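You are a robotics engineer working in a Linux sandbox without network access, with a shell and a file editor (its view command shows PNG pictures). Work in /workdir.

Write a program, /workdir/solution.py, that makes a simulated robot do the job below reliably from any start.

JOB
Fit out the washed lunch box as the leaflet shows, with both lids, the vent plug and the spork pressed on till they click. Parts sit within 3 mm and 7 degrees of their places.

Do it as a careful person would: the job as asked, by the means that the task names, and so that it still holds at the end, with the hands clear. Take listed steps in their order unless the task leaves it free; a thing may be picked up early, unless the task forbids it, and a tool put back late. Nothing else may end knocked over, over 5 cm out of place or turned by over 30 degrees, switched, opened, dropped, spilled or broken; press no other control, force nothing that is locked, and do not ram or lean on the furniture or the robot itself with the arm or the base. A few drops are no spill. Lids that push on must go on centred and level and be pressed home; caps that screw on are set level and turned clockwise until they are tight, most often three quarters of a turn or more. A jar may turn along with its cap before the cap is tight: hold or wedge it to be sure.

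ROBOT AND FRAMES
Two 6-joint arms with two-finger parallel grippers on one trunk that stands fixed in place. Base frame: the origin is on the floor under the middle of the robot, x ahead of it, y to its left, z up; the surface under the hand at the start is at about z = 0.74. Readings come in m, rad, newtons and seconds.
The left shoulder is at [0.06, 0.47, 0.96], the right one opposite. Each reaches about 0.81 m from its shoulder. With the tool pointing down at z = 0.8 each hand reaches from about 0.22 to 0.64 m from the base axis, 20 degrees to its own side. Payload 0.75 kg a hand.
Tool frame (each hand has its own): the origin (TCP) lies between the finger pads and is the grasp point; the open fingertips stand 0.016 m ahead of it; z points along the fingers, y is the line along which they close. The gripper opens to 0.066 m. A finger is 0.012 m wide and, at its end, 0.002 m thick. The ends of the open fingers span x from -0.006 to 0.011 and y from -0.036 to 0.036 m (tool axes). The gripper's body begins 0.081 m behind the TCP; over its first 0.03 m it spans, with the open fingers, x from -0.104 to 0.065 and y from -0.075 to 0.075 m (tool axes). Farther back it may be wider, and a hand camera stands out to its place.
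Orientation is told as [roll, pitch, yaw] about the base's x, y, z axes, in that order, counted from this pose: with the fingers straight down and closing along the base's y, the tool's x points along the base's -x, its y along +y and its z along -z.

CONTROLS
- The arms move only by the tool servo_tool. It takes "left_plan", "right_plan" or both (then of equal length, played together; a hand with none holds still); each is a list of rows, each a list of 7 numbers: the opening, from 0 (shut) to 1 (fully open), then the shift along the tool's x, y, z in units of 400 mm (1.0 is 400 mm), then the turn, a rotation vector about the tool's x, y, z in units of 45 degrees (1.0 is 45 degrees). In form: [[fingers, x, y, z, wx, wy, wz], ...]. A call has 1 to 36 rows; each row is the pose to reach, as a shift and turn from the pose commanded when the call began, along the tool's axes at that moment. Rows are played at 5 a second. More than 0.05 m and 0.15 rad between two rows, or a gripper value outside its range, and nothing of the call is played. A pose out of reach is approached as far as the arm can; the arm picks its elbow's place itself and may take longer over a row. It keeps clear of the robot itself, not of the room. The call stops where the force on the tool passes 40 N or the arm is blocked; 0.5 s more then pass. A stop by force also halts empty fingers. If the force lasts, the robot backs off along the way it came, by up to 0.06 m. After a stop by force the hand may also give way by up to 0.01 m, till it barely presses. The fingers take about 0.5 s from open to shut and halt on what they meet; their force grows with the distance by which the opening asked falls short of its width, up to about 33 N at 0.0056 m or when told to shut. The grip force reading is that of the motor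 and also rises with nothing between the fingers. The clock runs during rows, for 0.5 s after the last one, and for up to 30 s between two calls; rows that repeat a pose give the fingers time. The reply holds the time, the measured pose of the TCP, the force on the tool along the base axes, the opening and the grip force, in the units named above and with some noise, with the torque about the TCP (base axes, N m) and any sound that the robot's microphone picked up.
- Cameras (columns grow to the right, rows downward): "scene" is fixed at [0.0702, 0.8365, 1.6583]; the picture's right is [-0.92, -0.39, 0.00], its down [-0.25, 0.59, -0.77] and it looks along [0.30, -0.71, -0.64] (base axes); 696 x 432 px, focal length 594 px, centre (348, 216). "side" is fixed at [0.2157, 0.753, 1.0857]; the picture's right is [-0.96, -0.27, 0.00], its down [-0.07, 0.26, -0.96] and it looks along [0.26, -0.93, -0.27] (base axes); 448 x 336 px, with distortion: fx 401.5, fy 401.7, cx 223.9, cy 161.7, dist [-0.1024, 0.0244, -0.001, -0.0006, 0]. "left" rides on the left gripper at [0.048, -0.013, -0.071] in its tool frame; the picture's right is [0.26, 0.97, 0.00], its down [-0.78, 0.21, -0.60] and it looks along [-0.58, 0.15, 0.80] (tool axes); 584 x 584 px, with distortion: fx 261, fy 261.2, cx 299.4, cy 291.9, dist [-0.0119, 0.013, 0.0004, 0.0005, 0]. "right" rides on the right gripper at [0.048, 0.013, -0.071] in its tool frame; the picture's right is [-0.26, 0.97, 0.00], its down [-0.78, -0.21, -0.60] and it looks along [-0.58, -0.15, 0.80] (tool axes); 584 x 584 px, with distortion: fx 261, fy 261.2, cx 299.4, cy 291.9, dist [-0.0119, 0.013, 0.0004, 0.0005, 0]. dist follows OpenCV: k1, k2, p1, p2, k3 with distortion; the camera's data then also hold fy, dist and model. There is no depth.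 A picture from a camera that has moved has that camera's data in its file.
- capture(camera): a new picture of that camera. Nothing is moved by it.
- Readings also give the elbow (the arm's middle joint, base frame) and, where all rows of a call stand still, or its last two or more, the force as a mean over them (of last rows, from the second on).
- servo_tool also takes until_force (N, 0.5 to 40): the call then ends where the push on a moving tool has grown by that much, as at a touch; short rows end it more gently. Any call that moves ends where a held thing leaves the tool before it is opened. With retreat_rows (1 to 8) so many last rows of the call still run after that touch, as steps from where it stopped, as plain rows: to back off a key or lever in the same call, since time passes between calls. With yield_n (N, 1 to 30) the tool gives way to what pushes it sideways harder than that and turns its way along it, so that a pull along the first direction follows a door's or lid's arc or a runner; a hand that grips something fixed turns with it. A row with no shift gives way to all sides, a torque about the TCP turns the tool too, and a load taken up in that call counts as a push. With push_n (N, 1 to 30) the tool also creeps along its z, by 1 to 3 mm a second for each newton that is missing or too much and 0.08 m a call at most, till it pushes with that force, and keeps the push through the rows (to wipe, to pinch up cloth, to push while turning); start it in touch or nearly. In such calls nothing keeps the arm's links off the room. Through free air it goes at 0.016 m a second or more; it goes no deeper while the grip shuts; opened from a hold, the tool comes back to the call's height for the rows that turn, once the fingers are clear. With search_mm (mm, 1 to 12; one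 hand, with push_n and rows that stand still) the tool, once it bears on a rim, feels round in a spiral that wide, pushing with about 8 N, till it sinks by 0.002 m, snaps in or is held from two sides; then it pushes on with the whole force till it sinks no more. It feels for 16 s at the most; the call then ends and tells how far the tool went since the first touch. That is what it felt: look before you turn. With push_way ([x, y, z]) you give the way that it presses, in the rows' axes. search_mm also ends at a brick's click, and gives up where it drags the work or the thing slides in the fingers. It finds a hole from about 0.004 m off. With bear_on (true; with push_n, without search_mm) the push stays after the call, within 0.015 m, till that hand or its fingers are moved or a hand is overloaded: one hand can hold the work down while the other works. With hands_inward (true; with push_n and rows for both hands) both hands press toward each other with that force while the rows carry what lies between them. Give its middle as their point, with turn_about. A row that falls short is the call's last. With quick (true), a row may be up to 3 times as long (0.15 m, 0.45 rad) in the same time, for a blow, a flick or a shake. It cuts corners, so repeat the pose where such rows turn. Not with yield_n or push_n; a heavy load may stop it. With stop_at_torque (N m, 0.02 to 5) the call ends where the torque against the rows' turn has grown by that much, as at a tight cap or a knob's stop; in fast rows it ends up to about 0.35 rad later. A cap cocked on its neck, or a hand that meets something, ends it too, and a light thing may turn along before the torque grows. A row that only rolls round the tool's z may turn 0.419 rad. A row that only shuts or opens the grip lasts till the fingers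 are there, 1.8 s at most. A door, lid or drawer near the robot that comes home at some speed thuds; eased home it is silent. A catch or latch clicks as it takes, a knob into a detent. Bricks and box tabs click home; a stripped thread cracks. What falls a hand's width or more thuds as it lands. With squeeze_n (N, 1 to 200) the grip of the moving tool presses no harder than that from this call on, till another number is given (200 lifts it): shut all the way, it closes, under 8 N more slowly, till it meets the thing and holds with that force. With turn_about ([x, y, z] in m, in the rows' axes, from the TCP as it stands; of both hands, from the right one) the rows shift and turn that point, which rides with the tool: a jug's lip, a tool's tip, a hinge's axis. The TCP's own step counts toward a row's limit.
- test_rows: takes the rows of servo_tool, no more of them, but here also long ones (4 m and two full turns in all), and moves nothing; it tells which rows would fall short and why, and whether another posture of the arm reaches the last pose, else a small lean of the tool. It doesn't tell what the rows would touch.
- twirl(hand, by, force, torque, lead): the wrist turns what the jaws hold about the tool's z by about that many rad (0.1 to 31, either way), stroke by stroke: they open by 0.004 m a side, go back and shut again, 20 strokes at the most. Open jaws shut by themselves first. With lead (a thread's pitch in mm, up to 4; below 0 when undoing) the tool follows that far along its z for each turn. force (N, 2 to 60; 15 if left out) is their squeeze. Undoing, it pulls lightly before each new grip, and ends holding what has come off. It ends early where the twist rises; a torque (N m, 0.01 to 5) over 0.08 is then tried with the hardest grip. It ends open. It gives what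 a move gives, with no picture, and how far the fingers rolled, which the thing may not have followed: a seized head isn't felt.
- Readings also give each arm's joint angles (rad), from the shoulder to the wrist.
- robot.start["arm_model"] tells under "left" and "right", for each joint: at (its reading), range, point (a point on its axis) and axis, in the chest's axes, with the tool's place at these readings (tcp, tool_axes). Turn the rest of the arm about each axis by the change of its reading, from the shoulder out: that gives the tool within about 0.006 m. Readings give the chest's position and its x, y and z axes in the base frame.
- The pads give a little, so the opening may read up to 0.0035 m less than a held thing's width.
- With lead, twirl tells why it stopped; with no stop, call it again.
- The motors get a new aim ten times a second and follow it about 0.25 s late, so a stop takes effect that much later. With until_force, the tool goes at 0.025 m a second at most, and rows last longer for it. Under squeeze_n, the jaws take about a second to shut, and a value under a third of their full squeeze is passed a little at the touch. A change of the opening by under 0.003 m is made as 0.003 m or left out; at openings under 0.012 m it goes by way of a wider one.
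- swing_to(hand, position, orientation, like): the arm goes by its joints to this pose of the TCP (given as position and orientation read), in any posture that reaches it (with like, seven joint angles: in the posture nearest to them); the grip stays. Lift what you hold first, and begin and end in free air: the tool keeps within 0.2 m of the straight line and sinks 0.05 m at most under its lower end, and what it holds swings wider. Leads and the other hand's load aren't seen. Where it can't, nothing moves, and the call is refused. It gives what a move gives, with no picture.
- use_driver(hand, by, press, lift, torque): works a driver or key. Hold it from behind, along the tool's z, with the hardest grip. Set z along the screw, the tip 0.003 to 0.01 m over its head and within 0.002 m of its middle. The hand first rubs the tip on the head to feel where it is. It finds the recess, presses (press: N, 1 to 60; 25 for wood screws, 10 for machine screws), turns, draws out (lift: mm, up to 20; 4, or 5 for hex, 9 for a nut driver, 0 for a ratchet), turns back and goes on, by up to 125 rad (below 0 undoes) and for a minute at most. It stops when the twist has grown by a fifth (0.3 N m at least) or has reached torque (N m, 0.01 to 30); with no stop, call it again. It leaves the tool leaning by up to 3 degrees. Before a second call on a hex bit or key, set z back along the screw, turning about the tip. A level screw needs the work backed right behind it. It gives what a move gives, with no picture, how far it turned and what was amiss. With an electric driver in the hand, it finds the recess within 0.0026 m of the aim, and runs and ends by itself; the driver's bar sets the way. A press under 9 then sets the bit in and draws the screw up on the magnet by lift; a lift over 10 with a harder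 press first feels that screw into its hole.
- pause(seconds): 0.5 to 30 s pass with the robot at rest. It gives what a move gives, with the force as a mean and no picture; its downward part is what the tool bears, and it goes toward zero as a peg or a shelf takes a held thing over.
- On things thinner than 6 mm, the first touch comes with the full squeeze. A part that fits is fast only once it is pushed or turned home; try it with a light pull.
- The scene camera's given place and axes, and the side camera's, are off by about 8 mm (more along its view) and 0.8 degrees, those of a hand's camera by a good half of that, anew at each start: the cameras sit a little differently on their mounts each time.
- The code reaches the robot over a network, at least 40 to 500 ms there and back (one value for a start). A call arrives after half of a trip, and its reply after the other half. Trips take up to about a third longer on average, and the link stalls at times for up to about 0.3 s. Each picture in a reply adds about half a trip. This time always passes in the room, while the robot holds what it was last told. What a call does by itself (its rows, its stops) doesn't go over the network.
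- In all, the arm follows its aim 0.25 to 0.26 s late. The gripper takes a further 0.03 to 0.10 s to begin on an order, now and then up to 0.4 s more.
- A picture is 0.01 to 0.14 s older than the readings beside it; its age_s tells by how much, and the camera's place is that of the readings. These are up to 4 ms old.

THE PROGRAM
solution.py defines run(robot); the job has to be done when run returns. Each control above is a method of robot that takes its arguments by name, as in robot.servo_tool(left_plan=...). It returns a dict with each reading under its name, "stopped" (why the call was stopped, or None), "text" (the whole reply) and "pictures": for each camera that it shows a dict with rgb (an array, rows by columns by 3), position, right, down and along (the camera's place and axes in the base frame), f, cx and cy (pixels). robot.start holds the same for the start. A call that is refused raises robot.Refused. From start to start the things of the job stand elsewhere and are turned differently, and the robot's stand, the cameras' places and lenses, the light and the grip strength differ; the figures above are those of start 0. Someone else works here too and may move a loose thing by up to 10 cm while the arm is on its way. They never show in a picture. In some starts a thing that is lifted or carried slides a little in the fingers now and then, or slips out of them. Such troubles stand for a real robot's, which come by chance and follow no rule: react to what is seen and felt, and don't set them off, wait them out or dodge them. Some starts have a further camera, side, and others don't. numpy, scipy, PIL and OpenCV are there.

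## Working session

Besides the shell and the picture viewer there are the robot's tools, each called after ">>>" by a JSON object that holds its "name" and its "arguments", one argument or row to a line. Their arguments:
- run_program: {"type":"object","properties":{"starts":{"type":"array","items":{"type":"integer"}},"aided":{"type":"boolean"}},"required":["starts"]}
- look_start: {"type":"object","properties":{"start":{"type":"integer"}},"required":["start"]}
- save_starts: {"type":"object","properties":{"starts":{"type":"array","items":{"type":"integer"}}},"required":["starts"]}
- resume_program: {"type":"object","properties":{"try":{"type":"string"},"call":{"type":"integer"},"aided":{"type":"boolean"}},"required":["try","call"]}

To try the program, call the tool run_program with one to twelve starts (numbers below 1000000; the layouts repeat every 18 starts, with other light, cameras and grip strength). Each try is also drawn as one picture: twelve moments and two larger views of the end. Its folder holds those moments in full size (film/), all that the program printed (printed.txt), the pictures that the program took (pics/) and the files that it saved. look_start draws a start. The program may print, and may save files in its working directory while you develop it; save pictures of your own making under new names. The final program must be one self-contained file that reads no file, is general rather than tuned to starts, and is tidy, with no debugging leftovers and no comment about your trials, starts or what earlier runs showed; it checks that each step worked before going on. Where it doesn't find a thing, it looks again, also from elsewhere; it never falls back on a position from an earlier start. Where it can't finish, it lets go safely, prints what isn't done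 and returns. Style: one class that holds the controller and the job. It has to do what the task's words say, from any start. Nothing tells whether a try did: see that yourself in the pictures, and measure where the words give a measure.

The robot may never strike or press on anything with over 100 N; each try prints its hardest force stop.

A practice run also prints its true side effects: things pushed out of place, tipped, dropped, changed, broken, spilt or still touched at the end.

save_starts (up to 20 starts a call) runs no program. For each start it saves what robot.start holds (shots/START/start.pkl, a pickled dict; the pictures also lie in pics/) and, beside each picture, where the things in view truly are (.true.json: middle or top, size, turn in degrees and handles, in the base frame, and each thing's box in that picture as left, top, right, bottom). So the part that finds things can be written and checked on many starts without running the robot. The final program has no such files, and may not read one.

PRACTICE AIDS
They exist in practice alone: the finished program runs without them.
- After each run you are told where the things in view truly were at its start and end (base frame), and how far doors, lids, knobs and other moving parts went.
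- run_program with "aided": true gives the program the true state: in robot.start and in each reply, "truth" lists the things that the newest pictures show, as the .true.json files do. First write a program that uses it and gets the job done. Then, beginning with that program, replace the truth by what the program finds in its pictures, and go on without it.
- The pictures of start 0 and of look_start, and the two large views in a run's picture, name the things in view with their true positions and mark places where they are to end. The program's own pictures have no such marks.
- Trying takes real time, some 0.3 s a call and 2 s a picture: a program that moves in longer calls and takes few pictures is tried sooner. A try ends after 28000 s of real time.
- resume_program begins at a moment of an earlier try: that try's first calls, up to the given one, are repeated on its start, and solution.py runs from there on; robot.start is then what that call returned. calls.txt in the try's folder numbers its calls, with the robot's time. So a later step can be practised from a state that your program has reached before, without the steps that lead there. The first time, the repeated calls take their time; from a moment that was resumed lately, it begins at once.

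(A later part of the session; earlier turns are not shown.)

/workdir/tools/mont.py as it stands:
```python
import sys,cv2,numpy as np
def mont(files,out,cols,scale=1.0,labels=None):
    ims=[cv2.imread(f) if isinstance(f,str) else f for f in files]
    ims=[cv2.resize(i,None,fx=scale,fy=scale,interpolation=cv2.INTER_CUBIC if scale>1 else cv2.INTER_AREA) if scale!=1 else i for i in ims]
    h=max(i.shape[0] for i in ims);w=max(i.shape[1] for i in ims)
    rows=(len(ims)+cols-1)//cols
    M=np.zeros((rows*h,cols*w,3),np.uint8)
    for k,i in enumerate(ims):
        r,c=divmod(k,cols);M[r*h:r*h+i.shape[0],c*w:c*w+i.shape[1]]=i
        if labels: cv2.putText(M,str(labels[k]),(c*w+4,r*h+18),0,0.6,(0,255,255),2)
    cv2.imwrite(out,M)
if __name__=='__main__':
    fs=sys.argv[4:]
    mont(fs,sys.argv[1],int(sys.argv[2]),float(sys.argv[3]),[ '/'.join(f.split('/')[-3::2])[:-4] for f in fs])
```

```bash
cd /workdir; cat > tools/lay2.py <<'E'
import json,glob,pickle,sys
import numpy as np
names=['lunch box','dressing pot','dressing pot lid','long divider','short divider','ice pack','lunch box lid','vent plug','spork']
print('   ',*['%-13s'%n[-12:] for n in names])
for s in range(18):
    T={}
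    for f in glob.glob(f'shots/{s}/pics/*.true.json'):
        for t in json.load(open(f))['things']: T[t['name']]=t
    o=[]
    for n in names:
        c=np.array(T[n]['centre'][:2]); o.append('L%.2f R%.2f  '%(np.linalg.norm(c-[.06,.47]),np.linalg.norm(c-[.06,-.47])))
    print('%2d '%s,*o, T['lunch box']['yaw'])
E
python3 tools/lay2.py
cat > tools/plan.py <<'E'
import json,glob,cv2,numpy as np,sys
sys.path.insert(0,'/workdir/tools')
from mont import mont
col={'lunch box':(160,160,0),'dressing pot':(220,220,220),'dressing pot lid':(0,0,255),'long divider':(0,200,80),'short divider':(0,220,220),'ice pack':(255,100,0),'lunch box lid':(200,200,120),'vent plug':(200,100,255),'spork':(0,128,255)}
S=600
def P(p): return (int((0.6-p[1])*S),int((0.95-p[0])*S))
ims=[]
for s in range(18):
    T={}
    for f in glob.glob(f'shots/{s}/pics/*.true.json'):
        for t in json.load(open(f))['things']: T[t['name']]=t
    im=np.full((int(.78*S),int(1.15*S),3),40,np.uint8)
    for y in (.47,-.47):
        for r in (.6,.7): cv2.circle(im,P((.06,y)),int(r*S),(90,90,90),1,cv2.LINE_AA)
    for n,t in T.items():
        a=np.radians(t['yaw']);R=np.array([[np.cos(a),-np.sin(a)],[np.sin(a),np.cos(a)]])
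        pts=[P(np.array(t['centre'][:2])+R@(np.array(q)*t['size'][:2])/2) for q in((1,1),(1,-1),(-1,-1),(-1,1))]
        cv2.polylines(im,[np.array(pts)],True,col.get(n,(120,120,160)),2,cv2.LINE_AA)
        if n in('lunch box','lunch box lid'): cv2.line(im,P(t['centre']),P(np.array(t['centre'][:2])+R@[.09,-.05]),col[n],1)
    ims.append(im)
mont(ims,'view/plans.png',4,0.72,list(range(18)))
E
python3 tools/plan.py
```

```text
    lunch box     dressing pot  sing pot lid  long divider  hort divider  ice pack      unch box lid  vent plug     spork        
 0  L0.67 R0.64   L0.40 R0.75   L0.52 R0.56   L0.61 R0.81   L0.59 R0.78   L0.45 R0.81   L0.97 R0.47   L0.74 R0.57   L0.73 R0.36   173.0
 1  L0.74 R0.60   L0.67 R0.45   L0.51 R0.86   L0.63 R0.76   L0.60 R0.74   L0.59 R0.52   L0.89 R0.49   L0.58 R0.65   L0.82 R0.33   -76.0
 2  L0.79 R0.66   L0.58 R0.55   L0.67 R0.50   L0.69 R0.80   L0.66 R0.77   L0.56 R0.88   L0.99 R0.53   L0.52 R0.65   L0.83 R0.42   -121.0
 3  L0.64 R0.59   L0.33 R0.90   L0.67 R0.77   L0.56 R0.83   L0.52 R0.81   L0.43 R0.67   L0.92 R0.52   L0.75 R0.72   L0.73 R0.37   -108.0
 4  L0.66 R0.58   L0.43 R0.85   L0.44 R0.69   L0.57 R0.82   L0.54 R0.79   L0.33 R0.78   L1.00 R0.60   L0.59 R0.46   L0.86 R0.41   -36.0
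 5  L0.68 R0.62   L0.50 R0.70   L0.64 R0.47   L0.57 R0.78   L0.53 R0.76   L0.48 R0.92   L0.86 R0.49   L0.57 R0.60   L0.76 R0.39   -94.0
 6  L0.78 R0.59   L0.68 R0.46   L0.44 R0.66   L0.58 R0.67   L0.56 R0.64   L0.52 R0.79   L0.95 R0.45   L0.79 R0.28   L0.90 R0.32   -93.0
 7  L0.66 R0.56   L0.38 R0.87   L0.72 R0.72   L0.66 R0.82   L0.63 R0.79   L0.45 R0.71   L0.91 R0.50   L0.52 R0.64   L0.83 R0.33   -154.0
 8  L0.71 R0.58   L0.54 R0.85   L0.64 R0.47   L0.68 R0.80   L0.64 R0.77   L0.41 R0.72   L0.97 R0.52   L0.55 R0.59   L0.74 R0.37   -91.0
 9  L0.75 R0.59   L0.47 R0.57   L0.55 R0.66   L0.59 R0.81   L0.55 R0.79   L0.41 R0.87   L0.97 R0.45   L0.54 R0.56   L0.76 R0.36   108.0
10  L0.72 R0.59   L0.43 R0.65   L0.52 R0.56   L0.62 R0.78   L0.59 R0.77   L0.40 R0.87   L0.88 R0.45   L0.60 R0.52   L0.77 R0.35   -179.0
11  L0.67 R0.56   L0.64 R0.45   L0.54 R0.51   L0.63 R0.79   L0.59 R0.77   L0.45 R0.85   L0.94 R0.47   L0.79 R0.50   L0.77 R0.37   -85.0
12  L0.68 R0.51   L0.67 R0.70   L0.38 R0.73   L0.57 R0.66   L0.54 R0.64   L0.50 R0.78   L1.03 R0.57   L0.78 R0.32   L0.81 R0.41   175.0
13  L0.76 R0.58   L0.67 R0.40   L0.69 R0.75   L0.52 R0.72   L0.50 R0.69   L0.58 R0.54   L1.03 R0.58   L0.64 R0.46   L0.75 R0.44   -85.0
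14  L0.70 R0.55   L0.57 R0.70   L0.43 R0.84   L0.63 R0.84   L0.59 R0.80   L0.45 R0.74   L0.93 R0.51   L0.92 R0.29   L0.82 R0.37   -16.0
15  L0.64 R0.53   L0.31 R0.84   L0.47 R0.69   L0.57 R0.80   L0.55 R0.77   L0.42 R0.64   L0.92 R0.43   L0.79 R0.67   L0.77 R0.31   153.0
16  L0.72 R0.62   L0.49 R0.69   L0.55 R0.57   L0.62 R0.79   L0.59 R0.76   L0.47 R0.89   L1.01 R0.58   L0.84 R0.57   L0.70 R0.40   154.0
17  L0.81 R0.57   L0.66 R0.70   L0.56 R0.60   L0.60 R0.79   L0.56 R0.77   L0.44 R0.78   L1.06 R0.58   L0.63 R0.57   L0.77 R0.37   3.0
```

View /workdir/view/plans.png

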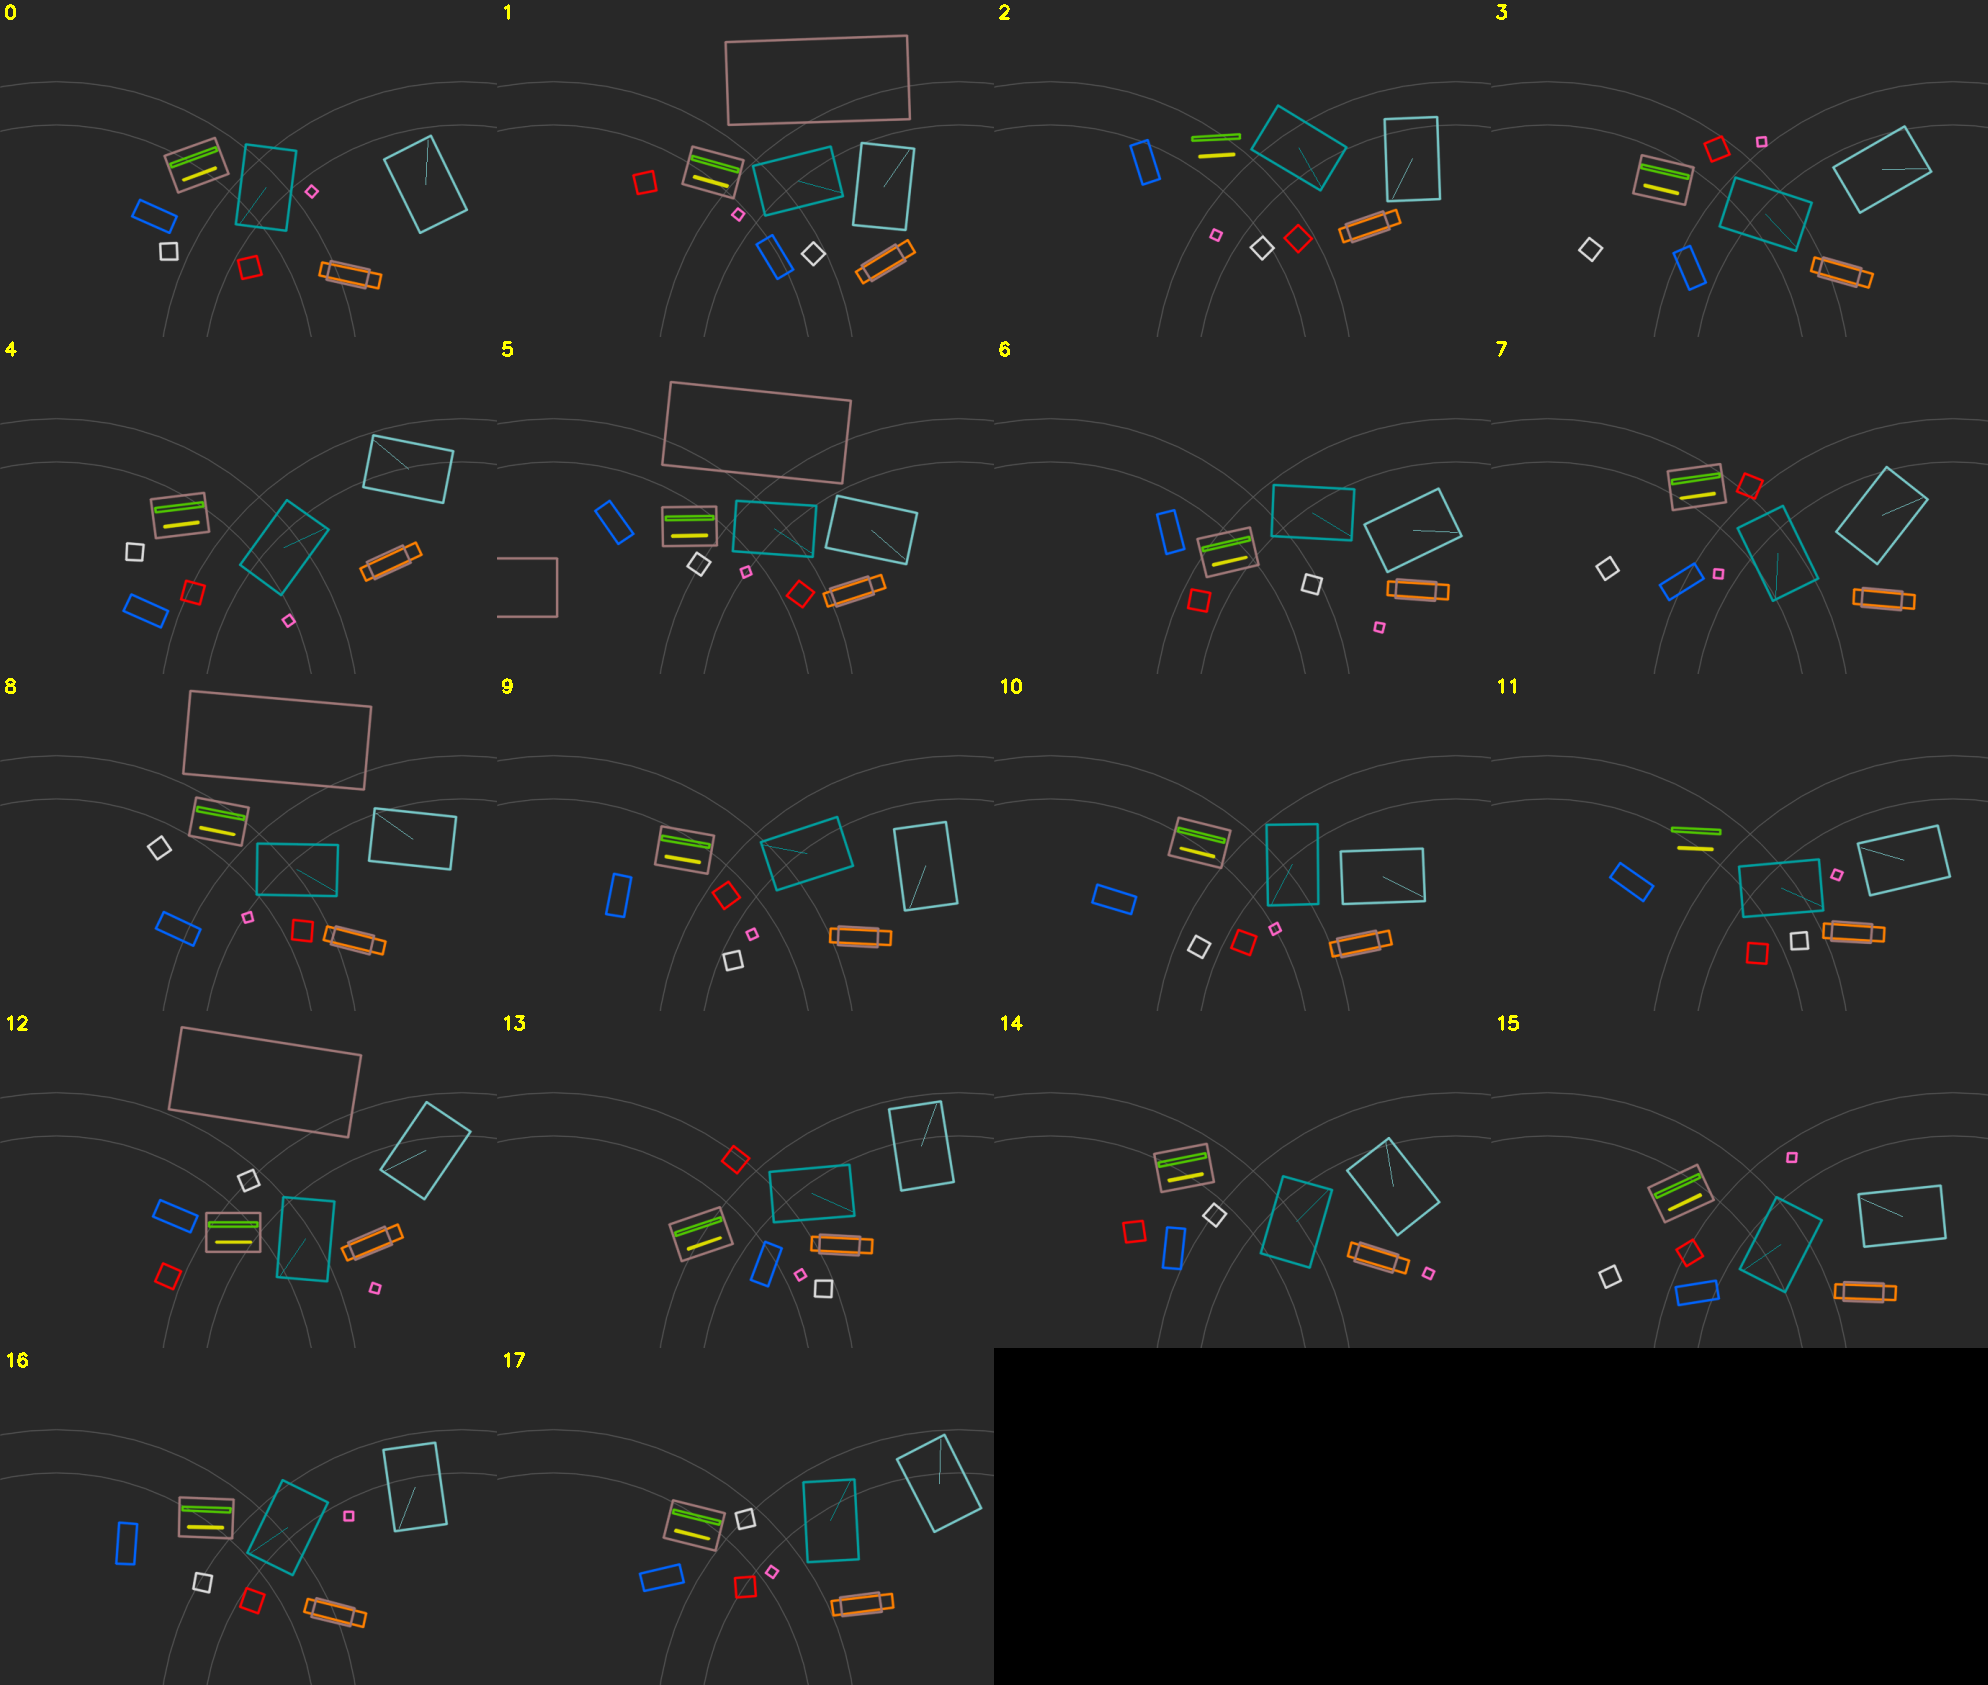

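```bash
cd /workdir; cat > tools/dev.py <<'E'
import numpy as np, pickle, os
from scipy.spatial.transform import Rotation as Rot
R0=np.diag([-1.,1,-1])
def rv(v): return Rot.from_rotvec(v).as_matrix()
def lg(R): return Rot.from_matrix(R).as_rotvec()
def Rz(a): return rv([0,0,a])
def ori(o): return Rot.from_euler('xyz',o).as_matrix()@R0
def toori(R): return Rot.from_matrix(R@R0).as_euler('xyz')
def T_(R,p):
    T=np.eye(4);T[:3,:3]=R;T[:3,3]=p;return T
inv=np.linalg.inv
SH={'left':np.array([.06,.47,.96]),'right':np.array([.06,-.47,.96])}
def camT(p):
    R=np.stack([p['right'],p['down'],p['along']],1);u,_,v=np.linalg.svd(R)
    return T_(u@v,p['position'])
class Dev:
    def __init__(s,robot):
        s.r=robot;s.last=robot.start;s.log=[]
        s.cmd={h:s.pose(h) for h in SH};s.grip={h:1.0 for h in SH}
        s.mount={h:inv(s.pose(h))@camT(robot.start['pictures'][h]) for h in SH if h in robot.start['pictures']}
    def pose(s,h): return T_(ori(s.last[h+'_orientation']),s.last[h+'_position'])
    def rows(s,h,Ts,grips=None,**kw):
        C=s.cmd[h];rows=[]
        for i,T in enumerate(Ts):
            D=inv(C)@T
            rows.append([float(s.grip[h] if grips is None else grips[i])]+list(D[:3,3]/.4)+list(lg(D[:3,:3])/(np.pi/4)))
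        r=s.r.servo_tool(**{h+'_plan':[[float(x) for x in r] for r in rows]},**kw)
        s.last=r;s.grip[h]=rows[-1][0]
        s.cmd[h]=Ts[-1]
        if r['stopped']:
            print('STOP',r['stopped']);s.cmd[h]=s.pose(h)
        return r
    def go(s,h,T,step=.04,turn=.14,hold=1,**kw):
        C=s.cmd[h];d=T[:3,3]-C[:3,3];w=lg(C[:3,:3].T@T[:3,:3])
        n=int(max(1,np.ceil(np.linalg.norm(d)/step),np.ceil(np.linalg.norm(w)/turn)))
        Ts=[T_(C[:3,:3]@rv(w*k/n),C[:3,3]+d*k/n) for k in range(1,n+1)]+[T]*hold
        for i in range(0,len(Ts),36):
            r=s.rows(h,Ts[i:i+36],**kw)
            if r['stopped']:break
        return r
    def setgrip(s,h,g,n=3,**kw):
        return s.rows(h,[s.cmd[h]]*n,[g]*n,**kw)
    def snap(s,cam,tag=''):
        r=s.r.capture(camera=cam)
        s.log.append(dict(tag=tag,cam=cam,pic=r['pictures'][cam],truth=r.get('truth'),read={k:v for k,v in s.last.items() if k not in('pictures','truth')},cmd=dict(s.cmd)))
        return r['pictures'][cam]
    def save(s):
        pickle.dump(dict(log=s.log,start=s.r.start),open('log.pkl','wb'))
    def truth(s,n):
        return next(t for t in s.r.start['truth'] if t['name']==n)
def tool(yaw,tilt=0,az=0):
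    """tool down, turned by yaw, fingers leaned by tilt toward azimuth az"""
    return rv(tilt*np.array([np.sin(az),-np.cos(az),0]))@Rz(yaw)@R0
E
cat > solution.py <<'E'
import sys; sys.path.insert(0,'/workdir/tools')
from dev import *
def run(robot):
    d=Dev(robot)
    def orbit(h,name,dist,yaws,z=None,tilts=(0,)):
        c=np.array(d.truth(name)['centre'])
        if z: c[2]=z
        az=np.arctan2(*(c-SH[h])[1::-1])
        for yw in yaws:
          for tl in tilts:
            R=tool(az+np.radians(yw),np.radians(tl),az+np.radians(yw))
            # aim point lies above the finger tips in the picture
            M=d.mount[h]
            ray=R@M[:3,:3]@np.array([0,-.55,1]);ray/=np.linalg.norm(ray)
            p=c-ray*dist-R@M[:3,3]
            if p[2]<.83:p[2]=.83
            T=T_(R,p)
            r=d.go(h,T,hold=2)
            print(h,name,yw,tl,np.round(p,3),np.round((d.pose(h)[:3,3]-p)*1000,1),np.round(np.degrees(lg(R.T@d.pose(h)[:3,:3])),1))
            d.snap(h,name)
    d.go('left',T_(tool(0),[.35,.4,.95]))
    d.snap('scene')
    orbit('right','lunch box',.19,(-150,-100,-50,0,50,100,150),z=.75)
    orbit('right','spork',.15,(150,100,50,0,-50,-100,-150))
    orbit('right','lunch box lid',.17,(-150,-100,-50,0,50,100,150))
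    d.go('right',T_(tool(np.pi/2),[.35,-.4,.95]))
    d.go('right',T_(tool(0),[.35,-.4,.95]))
    orbit('left','peg rack',.17,(-150,-100,-50,0,50,100,150))
    d.save()
E
```

```text
(no output)
```

>>> {"name": "run_program", "arguments": {
  "starts": [15],
  "aided": true
}}

```text
start 15: the program ran to its end; ended at 79 s after 60 calls; force stops 0; side effects: none; picture: runs/004_start15/film.png
truly, at the start (base frame, m): lunch box middle [0.409, -0.071, 0.77], turned 153.0 degrees; dressing pot middle [0.335, 0.324, 0.76], turned 24.0 degrees; long divider middle [0.545, 0.168, 0.774], turned -65.0 degrees; short divider middle [0.507, 0.151, 0.774], turned -65.0 degrees; ice pack middle [0.297, 0.123, 0.751], turned 9.0 degrees; dressing pot lid middle [0.39, 0.14, 0.746], turned -150.0 degrees; lunch box lid middle [0.475, -0.352, 0.757], turned 96.0 degrees; vent plug middle [0.611, -0.097, 0.75], turned -93.0 degrees; spork middle [0.299, -0.267, 0.757], turned -92.0 degrees; spork rest middle [0.299, -0.262, 0.746], turned -92.0 degrees; peg rack middle [0.527, 0.16, 0.755], turned -65.0 degrees
truly, at the end (base frame, m): lunch box middle [0.445, -0.005, 0.77], turned 152.0 degrees; dressing pot middle [0.335, 0.324, 0.76], turned 24.0 degrees; long divider middle [0.545, 0.168, 0.774], turned -65.0 degrees; short divider middle [0.507, 0.151, 0.774], turned -65.0 degrees; ice pack middle [0.297, 0.123, 0.751], turned 9.0 degrees; dressing pot lid middle [0.39, 0.14, 0.746], turned -150.0 degrees; lunch box lid middle [0.475, -0.352, 0.757], turned 96.0 degrees; vent plug middle [0.611, -0.097, 0.75], turned -93.0 degrees; spork middle [0.299, -0.267, 0.757], turned -92.0 degrees; peg rack middle [0.527, 0.16, 0.755],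 turned -65.0 degrees; spork rest middle [0.299, -0.262, 0.746], turned -92.0 degrees; leaflet middle [0.788, -0.015, 0.873], turned -101.0 degrees; juice jug middle [0.37, 0.557, 0.774], turned -90.0 degrees; dust cover middle [0.545, 0.575, 0.778], turned -90.0 degrees
right lunch box -150 0 [ 0.398 -0.093  0.867] [-0.6 -3.3  1.3] [ 0.1 -0.3 -0.1]
right lunch box -100 0 [ 0.418 -0.094  0.867] [-1.6  0.5  1.2] [ 0.3 -0.2  0.2]
right lunch box -50 0 [ 0.432 -0.078  0.867] [-0.6  0.   1.3] [0.3 0.1 0.4]
right lunch box 0 0 [ 0.43  -0.058  0.867] [ 0.2 -1.4 -0.1] [0.2 0.3 0.6]
right lunch box 50 0 [ 0.412 -0.047  0.867] [ 1.6  0.3 -3.1] [-0.2  0.4  0.1]
right lunch box 100 0 [ 0.392 -0.053  0.867] [  1.6  -1.  -11.7] [-1.3 -0.1  0.3]
right lunch box 150 0 [ 0.385 -0.072  0.867] [ -0.    0.2 -11.5] [-0.9 -1.1  0.2]
right spork 150 0 [ 0.269 -0.264  0.835] [ 1.7  0.7 -2.8] [-0.1 -0.3 -0.2]
right spork 100 0 [ 0.282 -0.242  0.835] [-0.  -0.9  1.3] [0.2 0.2 0.1]
right spork 50 0 [ 0.307 -0.238  0.835] [-2.  -0.3  0.8] [ 0.   0.1 -0. ]
right spork 0 0 [ 0.326 -0.255  0.835] [-1.5  0.1  1.5] [-0.  -0.2 -0.3]
right spork -50 0 [ 0.326 -0.28   0.835] [ 0.6  1.3 -1.8] [ 0.4  0.3 -0.4]
right spork -100 0 [ 0.306 -0.296  0.835] [ 0.9  1.9 -0.9] [ 0.4 -0.1 -0.4]
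right spork -150 0 [ 0.282 -0.291  0.835] [ 1.5  1.5 -1.1] [ 0.1 -0.2  0.2]
right lunch box lid -150 0 [ 0.452 -0.366  0.855] [-1.8  2.5  0.8] [ 0.3  0.2 -0.3]
right lunch box lid -100 0 [ 0.47  -0.379  0.855] [-2.   0.8  0.7] [0.4 0.4 0.2]
right lunch box lid -50 0 [ 0.492 -0.373  0.855] [-2.1  0.5  0.7] [-0.1  0.4  0.4]
right lunch box lid 0 0 [ 0.502 -0.352  0.855] [-1.8  0.8  1.4] [-0.4  0.3  0.2]
right lunch box lid 50 0 [ 0.492 -0.331  0.855] [ 0.3  0.8 -0.9] [-0.5 -0.   0.4]
right lunch box lid 100 0 [ 0.47  -0.325  0.855] [-0.3 -0.4 -6.9] [-0.8 -0.5  0.3]
right lunch box lid 150 0 [ 0.452 -0.338  0.855] [-0.4  2.  -4.9] [-0.2 -1.1 -0.1]
left peg rack -150 0 [0.501 0.154 0.853] [-30.8  47.8  18.6] [-0.7 -0.1 33.9]
left peg rack -100 0 [0.515 0.136 0.853] [-44.5  65.5  18.8] [-0.7 -0.5 83.7]
left peg rack -50 0 [0.538 0.135 0.853] [-67.   66.8  18.9] [ -0.5  -1.1 133.4]
left peg rack 0 0 [0.553 0.152 0.853] [-81.4  50.7  18.9] [ 1.000e-01  2.900e+00 -1.774e+02]
left peg rack 50 0 [0.55  0.175 0.853] [-78.   28.4  18.9] [  -1.     2.3 -127.7]
left peg rack 100 0 [0.53  0.187 0.853] [-57.3  16.6  18.2] [ -1.9   1.8 -78.1]
left peg rack 150 0 [0.509 0.18  0.853] [-34.6  24.4  17.9] [ -2.6   0.9 -28.5]
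```

```bash
cd /workdir; ls runs/004_start15/pics/*.png | tr '\n' ' '; P=runs/004_start15/pics; python3 tools/mont.py view/a.png 3 1.1 $(ls $P/*_right.png | sed -n 2,7p); python3 tools/mont.py view/b.png 3 1.1 $(ls $P/*_right.png | sed -n '10p;12p;14p;17p;19p;21p') 
```

```text
runs/004_start15/pics/000_left.png runs/004_start15/pics/000_right.png runs/004_start15/pics/000_scene.png runs/004_start15/pics/000_side.png runs/004_start15/pics/002_scene.png runs/004_start15/pics/004_right.png runs/004_start15/pics/007_right.png runs/004_start15/pics/009_right.png runs/004_start15/pics/012_right.png runs/004_start15/pics/014_right.png runs/004_start15/pics/017_right.png runs/004_start15/pics/019_right.png runs/004_start15/pics/022_right.png runs/004_start15/pics/024_right.png runs/004_start15/pics/027_right.png runs/004_start15/pics/029_right.png runs/004_start15/pics/032_right.png runs/004_start15/pics/034_right.png runs/004_start15/pics/037_right.png runs/004_start15/pics/039_right.png runs/004_start15/pics/042_right.png runs/004_start15/pics/044_right.png runs/004_start15/pics/047_right.png runs/004_start15/pics/049_right.png runs/004_start15/pics/052_right.png runs/004_start15/pics/054_right.png runs/004_start15/pics/060_left.png runs/004_start15/pics/062_left.png runs/004_start15/pics/064_left.png runs/004_start15/pics/066_left.png runs/004_start15/pics/068_left.png runs/004_start15/pics/071_left.png runs/004_start15/pics/073_left.png 
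```

View /workdir/view/a.png

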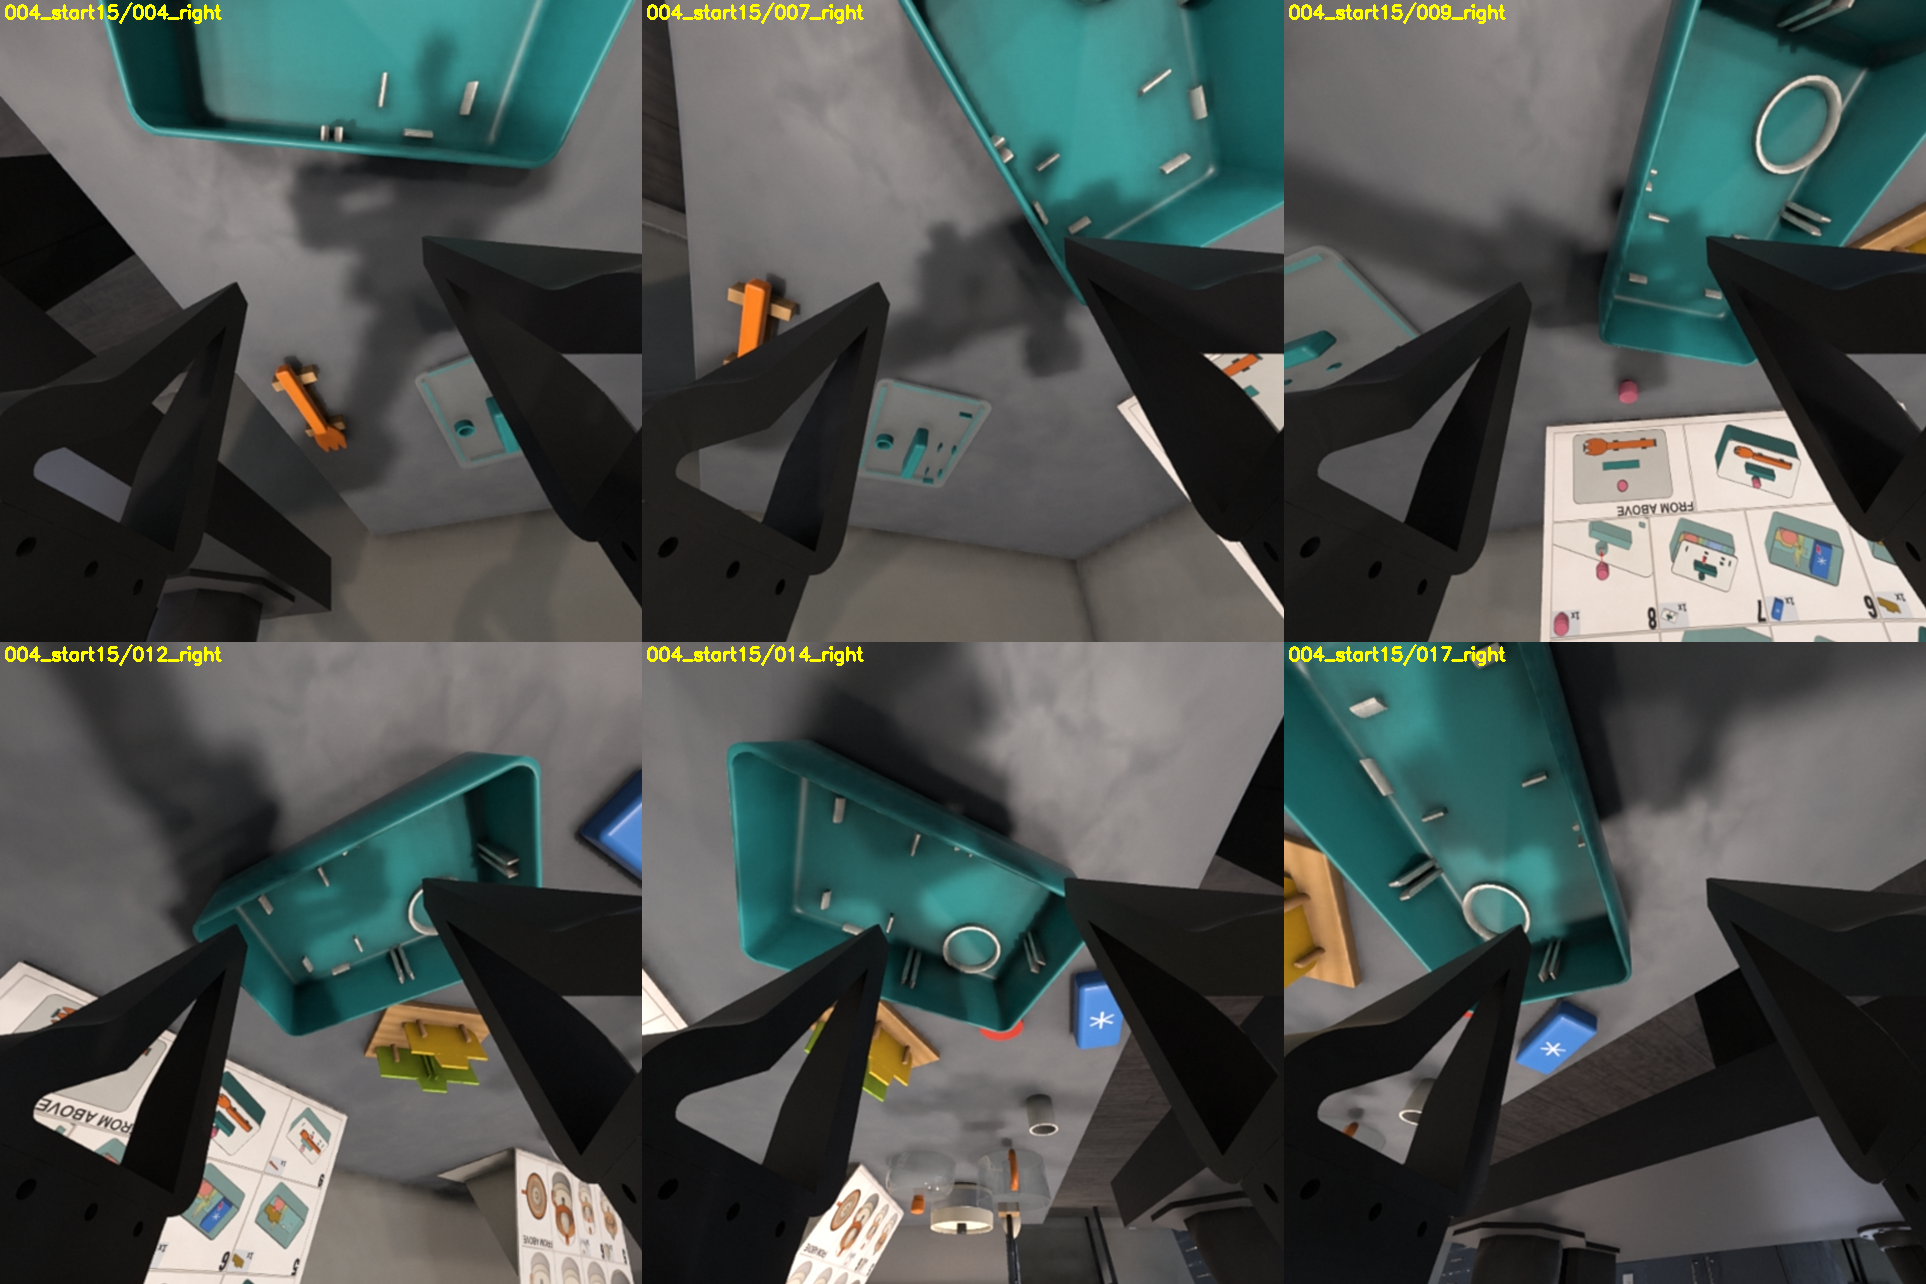

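View /workdir/view/b.png

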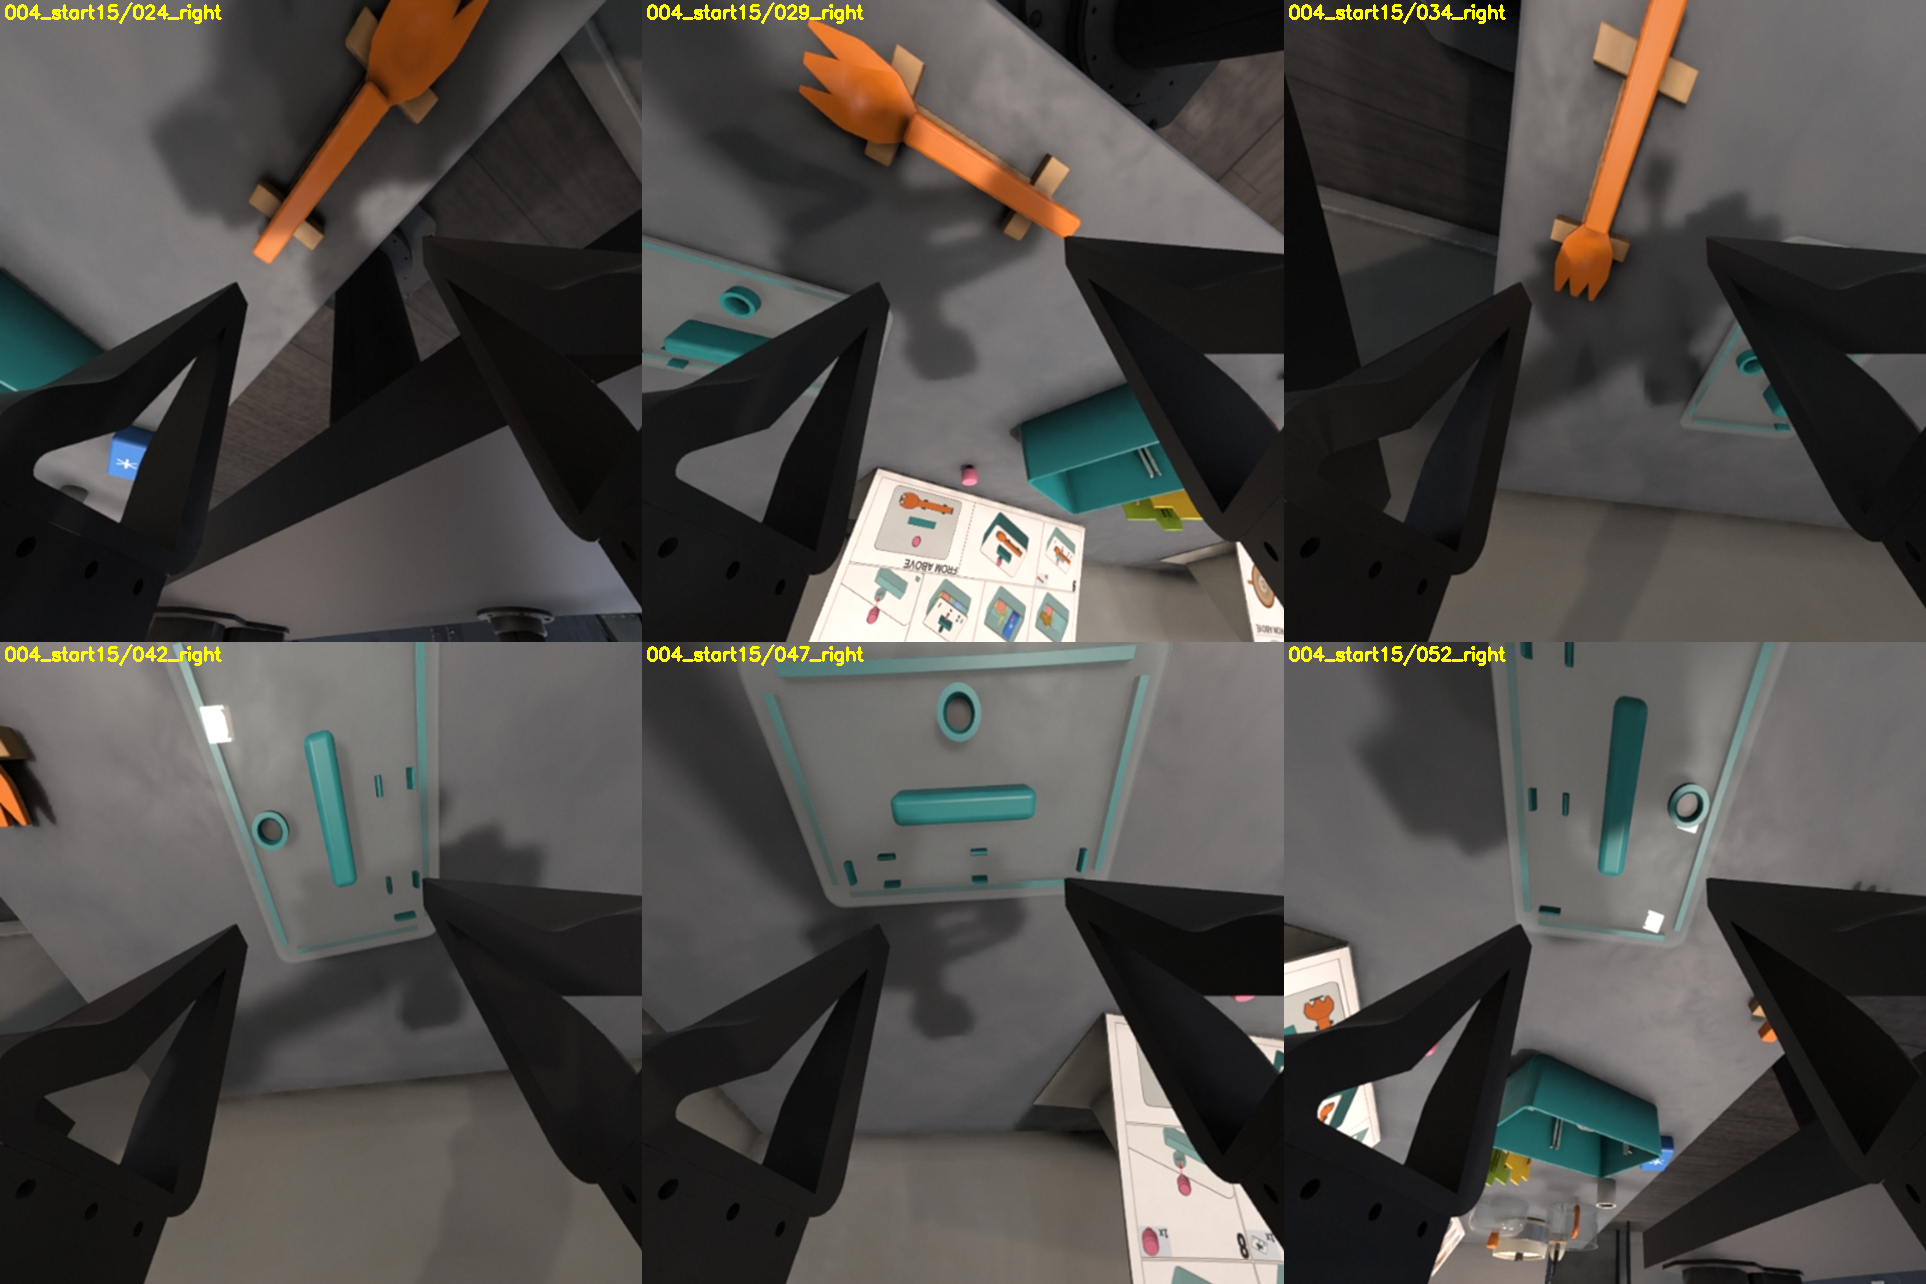

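```bash
cd /workdir; cat >> tools/dev.py <<'E'

# canonical joints: waist azimuth, shoulder, elbow, forearm roll, wrist pitch, tool roll
UP=np.hypot(.3,.06);UA=np.arctan2(.06,.3);FORE=.3;HAND=.1997
SIGN={'left':np.array([-1,1,1,-1,1,-1.]),'right':np.ones(6)}
def Ry(a): return rv([0,a,0])
def qread(r,h): return np.delete(np.array(r[h+'_joint angles']),2)*SIGN[h]
def fk(h,q):
    A=Rz(q[0]);p=SH[h]+A@Ry(q[1]+UA)@[0,0,UP]
    F=A@Ry(q[1]+q[2]);p=p+F@[0,0,FORE]
    R=F@Rz(q[3])@Ry(q[4])@Rz(q[5])
    return T_(R,p+R@[0,0,HAND])
def ik(h,T):
    w=T[:3,3]-T[:3,2]*HAND-SH[h];D=np.linalg.norm(w)
    if D>UP+FORE: return None
    a=np.arctan2(w[1],w[0]);el=np.arccos((D*D-UP*UP-FORE*FORE)/(2*UP*FORE))
    sh=np.arctan2(np.hypot(w[0],w[1]),w[2])-np.arctan2(FORE*np.sin(el),UP+FORE*np.cos(el))
    M=(Rz(a)@Ry(sh+el)).T@T[:3,:3]
    return np.array([a,sh-UA,el+UA,np.arctan2(M[1,2],M[0,2]),np.arccos(M[2,2]),np.arctan2(M[2,1],-M[2,0])])
def jgo(s,h,T,hold=2,**kw):
    q0=ik(h,s.cmd[h]);q1=ik(h,T)
    if q1 is None or abs(q1[5])>2.95: print('unreachable');return None
    n=1
    while True:
        Ts=[fk(h,q0+(q1-q0)*k/n) for k in range(n+1)]
        if all(np.linalg.norm(a[:3,3]-b[:3,3])<.045 and np.linalg.norm(lg(a[:3,:3].T@b[:3,:3]))<.14 for a,b in zip(Ts,Ts[1:])):break
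        n+=1
    Ts=Ts[1:]+[T]*hold
    for i in range(0,len(Ts),36):
        r=s.rows(h,Ts[i:i+36],**kw)
        if r['stopped']:break
    return r
Dev.jgo=jgo
E
python3 - <<'E'
import sys; sys.path.insert(0,'/workdir/tools')
from dev import *
np.set_printoptions(precision=4,suppress=True,linewidth=200)
L=pickle.load(open('/workdir/runs/004_start15/log.pkl','rb'))['log']
for e in L:
    h=e['cam']
    if h=='scene':continue
    r=e['read'];q=qread(r,h);T=fk(h,q);M=T_(ori(r[h+'_orientation']),r[h+'_position'])
    qc=ik(h,e['cmd'][h])
    print(h,(T-M)[:3,3],lg(T[:3,:3].T@M[:3,:3]),'q',q,'q-qc',(ik(h,M)-qc)*1000//1, (inv(M)@camT(e['pic']))[:3,3])
E
```

```text
right [0.0002 0.001  0.0001] [ 0.0003 -0.0021  0.001 ] q [0.838 0.618 1.297 0.    1.23  2.601] q-qc [-4. -8.  9. -1.  3. -5.] [ 0.0487  0.013  -0.0705]
right [ 0.0005  0.0002 -0.0001] [-0.0001 -0.0014 -0.0014] q [ 0.813  0.674  1.197 -0.002  1.276  1.712] q-qc [ 4.  0. -5. -4.  9.  8.] [ 0.0488  0.0133 -0.0706]
right [-0.      0.0004 -0.0003] [-0.0011 -0.0008  0.0014] q [ 0.813  0.757  1.045 -0.002  1.346  0.84 ] q-qc [ 1.  1. -7. -2. 10.  9.] [ 0.0479  0.0135 -0.0707]
right [-0.0002  0.0005 -0.0001] [ 0.0001 -0.0024  0.0015] q [ 0.84   0.815  0.941 -0.003  1.393 -0.002] q-qc [-1.  0. -1. -4.  4. 10.] [ 0.0473  0.0134 -0.0711]
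right [ 0.0002  0.     -0.0002] [ 0.0006 -0.0001 -0.0014] q [ 0.876  0.813  0.955 -0.003  1.381 -0.845] q-qc [ -1.  14. -18.  -4.   9.   1.] [ 0.0472  0.0127 -0.0704]
right [ 0.0002  0.0003 -0.0001] [-0.0015 -0.0012 -0.0005] q [ 0.895  0.756  1.091 -0.002  1.316 -1.696] q-qc [ -4.  32. -20.  -1.   9.   2.] [ 0.0476  0.0124 -0.0708]
right [ 0.      0.0003 -0.    ] [-0.0006  0.0001  0.0026] q [ 0.888  0.682  1.227 -0.003  1.257 -2.58 ] q-qc [  1.  32. -19.  -4.  10.   6.] [ 0.0483  0.0122 -0.0706]
right [ 0.0001 -0.0001 -0.0003] [-0.0001  0.0003  0.0003] q [ 0.773  0.11   2.285  0.002  0.752 -2.555] q-qc [-4. 14. -8.  1. -2. -9.] [ 0.0482  0.0122 -0.0709]
right [0.     0.0002 0.0002] [0.0007 0.0002 0.0005] q [ 0.798  0.15   2.204 -0.005  0.784 -1.646] q-qc [ 0. -8.  4. -6. -2.  6.] [ 0.0476  0.0124 -0.071 ]
right [0.001  0.0006 0.0007] [-0.0014  0.0013  0.0014] q [ 0.757  0.204  2.122 -0.002  0.815 -0.82 ] q-qc [ 4. -6.  4. -3.  2.  5.] [ 0.0475  0.0127 -0.0709]
right [0.0002 0.0004 0.0002] [-0.0001  0.0006  0.002 ] q [ 0.684  0.211  2.11   0.     0.817 -0.028] q-qc [ 3. -8.  5.  0. -1. -3.] [ 0.0474  0.0131 -0.0708]
right [0.0008 0.0002 0.0002] [0.0015 0.0015 0.0014] q [ 0.623  0.192  2.155 -0.002  0.801  0.785] q-qc [  3.  11. -10.  -2.   6.  -3.] [ 0.0483  0.0132 -0.0706]
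right [0.0006 0.001  0.0003] [ 0.0026 -0.0016  0.002 ] q [0.62  0.127 2.248 0.    0.771 1.653] q-qc [  4.  10. -12.  -3.   7.  -1.] [ 0.0484  0.0131 -0.0707]
right [ 0.0004  0.0003 -0.0001] [-0.0003 -0.0002  0.001 ] q [0.679 0.084 2.313 0.    0.749 2.595] q-qc [  0.  10. -10.  -1.   3.   4.] [ 0.0484  0.0125 -0.0704]
right [ 0.0001 -0.0001 -0.    ] [-0.0006  0.0005 -0.0001] q [0.264 0.337 1.829 0.009 0.976 2.594] q-qc [ 3. -5.  4.  8. -1. -8.] [ 0.0486  0.0121 -0.0706]
right [0.0008 0.0002 0.0002] [ 0.0026 -0.001   0.0016] q [0.218 0.38  1.758 0.01  1.007 1.682] q-qc [-1. -3.  1.  9.  7. -4.] [ 0.0487  0.0128 -0.0705]
right [ 0.0004  0.0002 -0.0001] [ 0.0008 -0.001   0.0005] q [0.22  0.443 1.653 0.009 1.049 0.817] q-qc [-1. -5.  5.  7.  2.  1.] [ 0.0484  0.0133 -0.071 ]
right [ 0.0001 -0.0004 -0.0009] [-0.0007 -0.0023 -0.0003] q [ 0.26   0.487  1.578  0.007  1.084 -0.017] q-qc [-1. -4.  1.  7.  7. -1.] [ 0.0477  0.0134 -0.0705]
right [ 0.0004 -0.     -0.0005] [ 0.0006 -0.0004  0.0007] q [ 0.309  0.487  1.585  0.007  1.077 -0.838] q-qc [-2.  6. -9.  6.  8.  2.] [ 0.0476  0.013  -0.0705]
right [ 0.0008 -0.      0.0003] [-0.0014 -0.0015  0.0023] q [ 0.335  0.443  1.681  0.007  1.031 -1.688] q-qc [-5. 19. -6.  8.  1. -4.] [ 0.0474  0.0122 -0.0708]
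right [ 0.0004 -0.0001  0.0002] [-0.     -0.0003  0.001 ] q [ 0.325  0.382  1.777  0.009  1.    -2.578] q-qc [  1.  19. -13.   9.  10.  -6.] [ 0.048   0.012  -0.0707]
left [ 0.0003  0.0004 -0.0008] [-0.0009  0.0015 -0.0005] q [-0.574  0.564  1.386 -0.012  1.192 -3.056] q-qc [   47.  -214.   322.   -14.  -111. -5639.] [ 0.0486 -0.012  -0.0707]
left [ 0.0001 -0.0001 -0.0001] [0.0009 0.0012 0.0009] q [-0.574  0.565  1.381 -0.016  1.196 -3.06 ] q-qc [   59.  -313.   510.   -16.  -199. -4758.] [ 0.0488 -0.0119 -0.0708]
left [ 0.0004 -0.0001  0.0004] [-0.0013 -0.0018 -0.0018] q [-0.572  0.565  1.379 -0.017  1.197 -3.06 ] q-qc [   40.  -428.   731.   -19.  -303. -3909.] [ 0.0485 -0.0117 -0.07  ]
left [-0.0002 -0.0006 -0.0005] [-0.0005  0.     -0.0021] q [-0.564  0.567  1.379 -0.035  1.196 -3.06 ] q-qc [   10.  -454.   782.   -36.  -329. -3074.] [ 0.0486 -0.012  -0.0705]
left [ 0.0007 -0.      0.0001] [ 0.0002 -0.0012 -0.0001] q [-0.56   0.567  1.377 -0.038  1.197 -3.061] q-qc [  -19.  -353.   587.   -38.  -235. -2233.] [ 0.0487 -0.012  -0.0706]
left [ 0.0004  0.0003 -0.0006] [-0.0002  0.0014  0.0006] q [-0.555  0.571  1.375 -0.045  1.196 -3.061] q-qc [  -15.  -237.   368.   -46.  -134. -1361.] [ 0.0489 -0.0124 -0.0706]
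left [ 0.0001 -0.0004 -0.0002] [ 0.0002  0.0001 -0.0011] q [-0.552  0.571  1.375 -0.051  1.194 -3.061] q-qc [  22. -175.  253.  -51.  -81. -456.] [ 0.0488 -0.0121 -0.0707]
```

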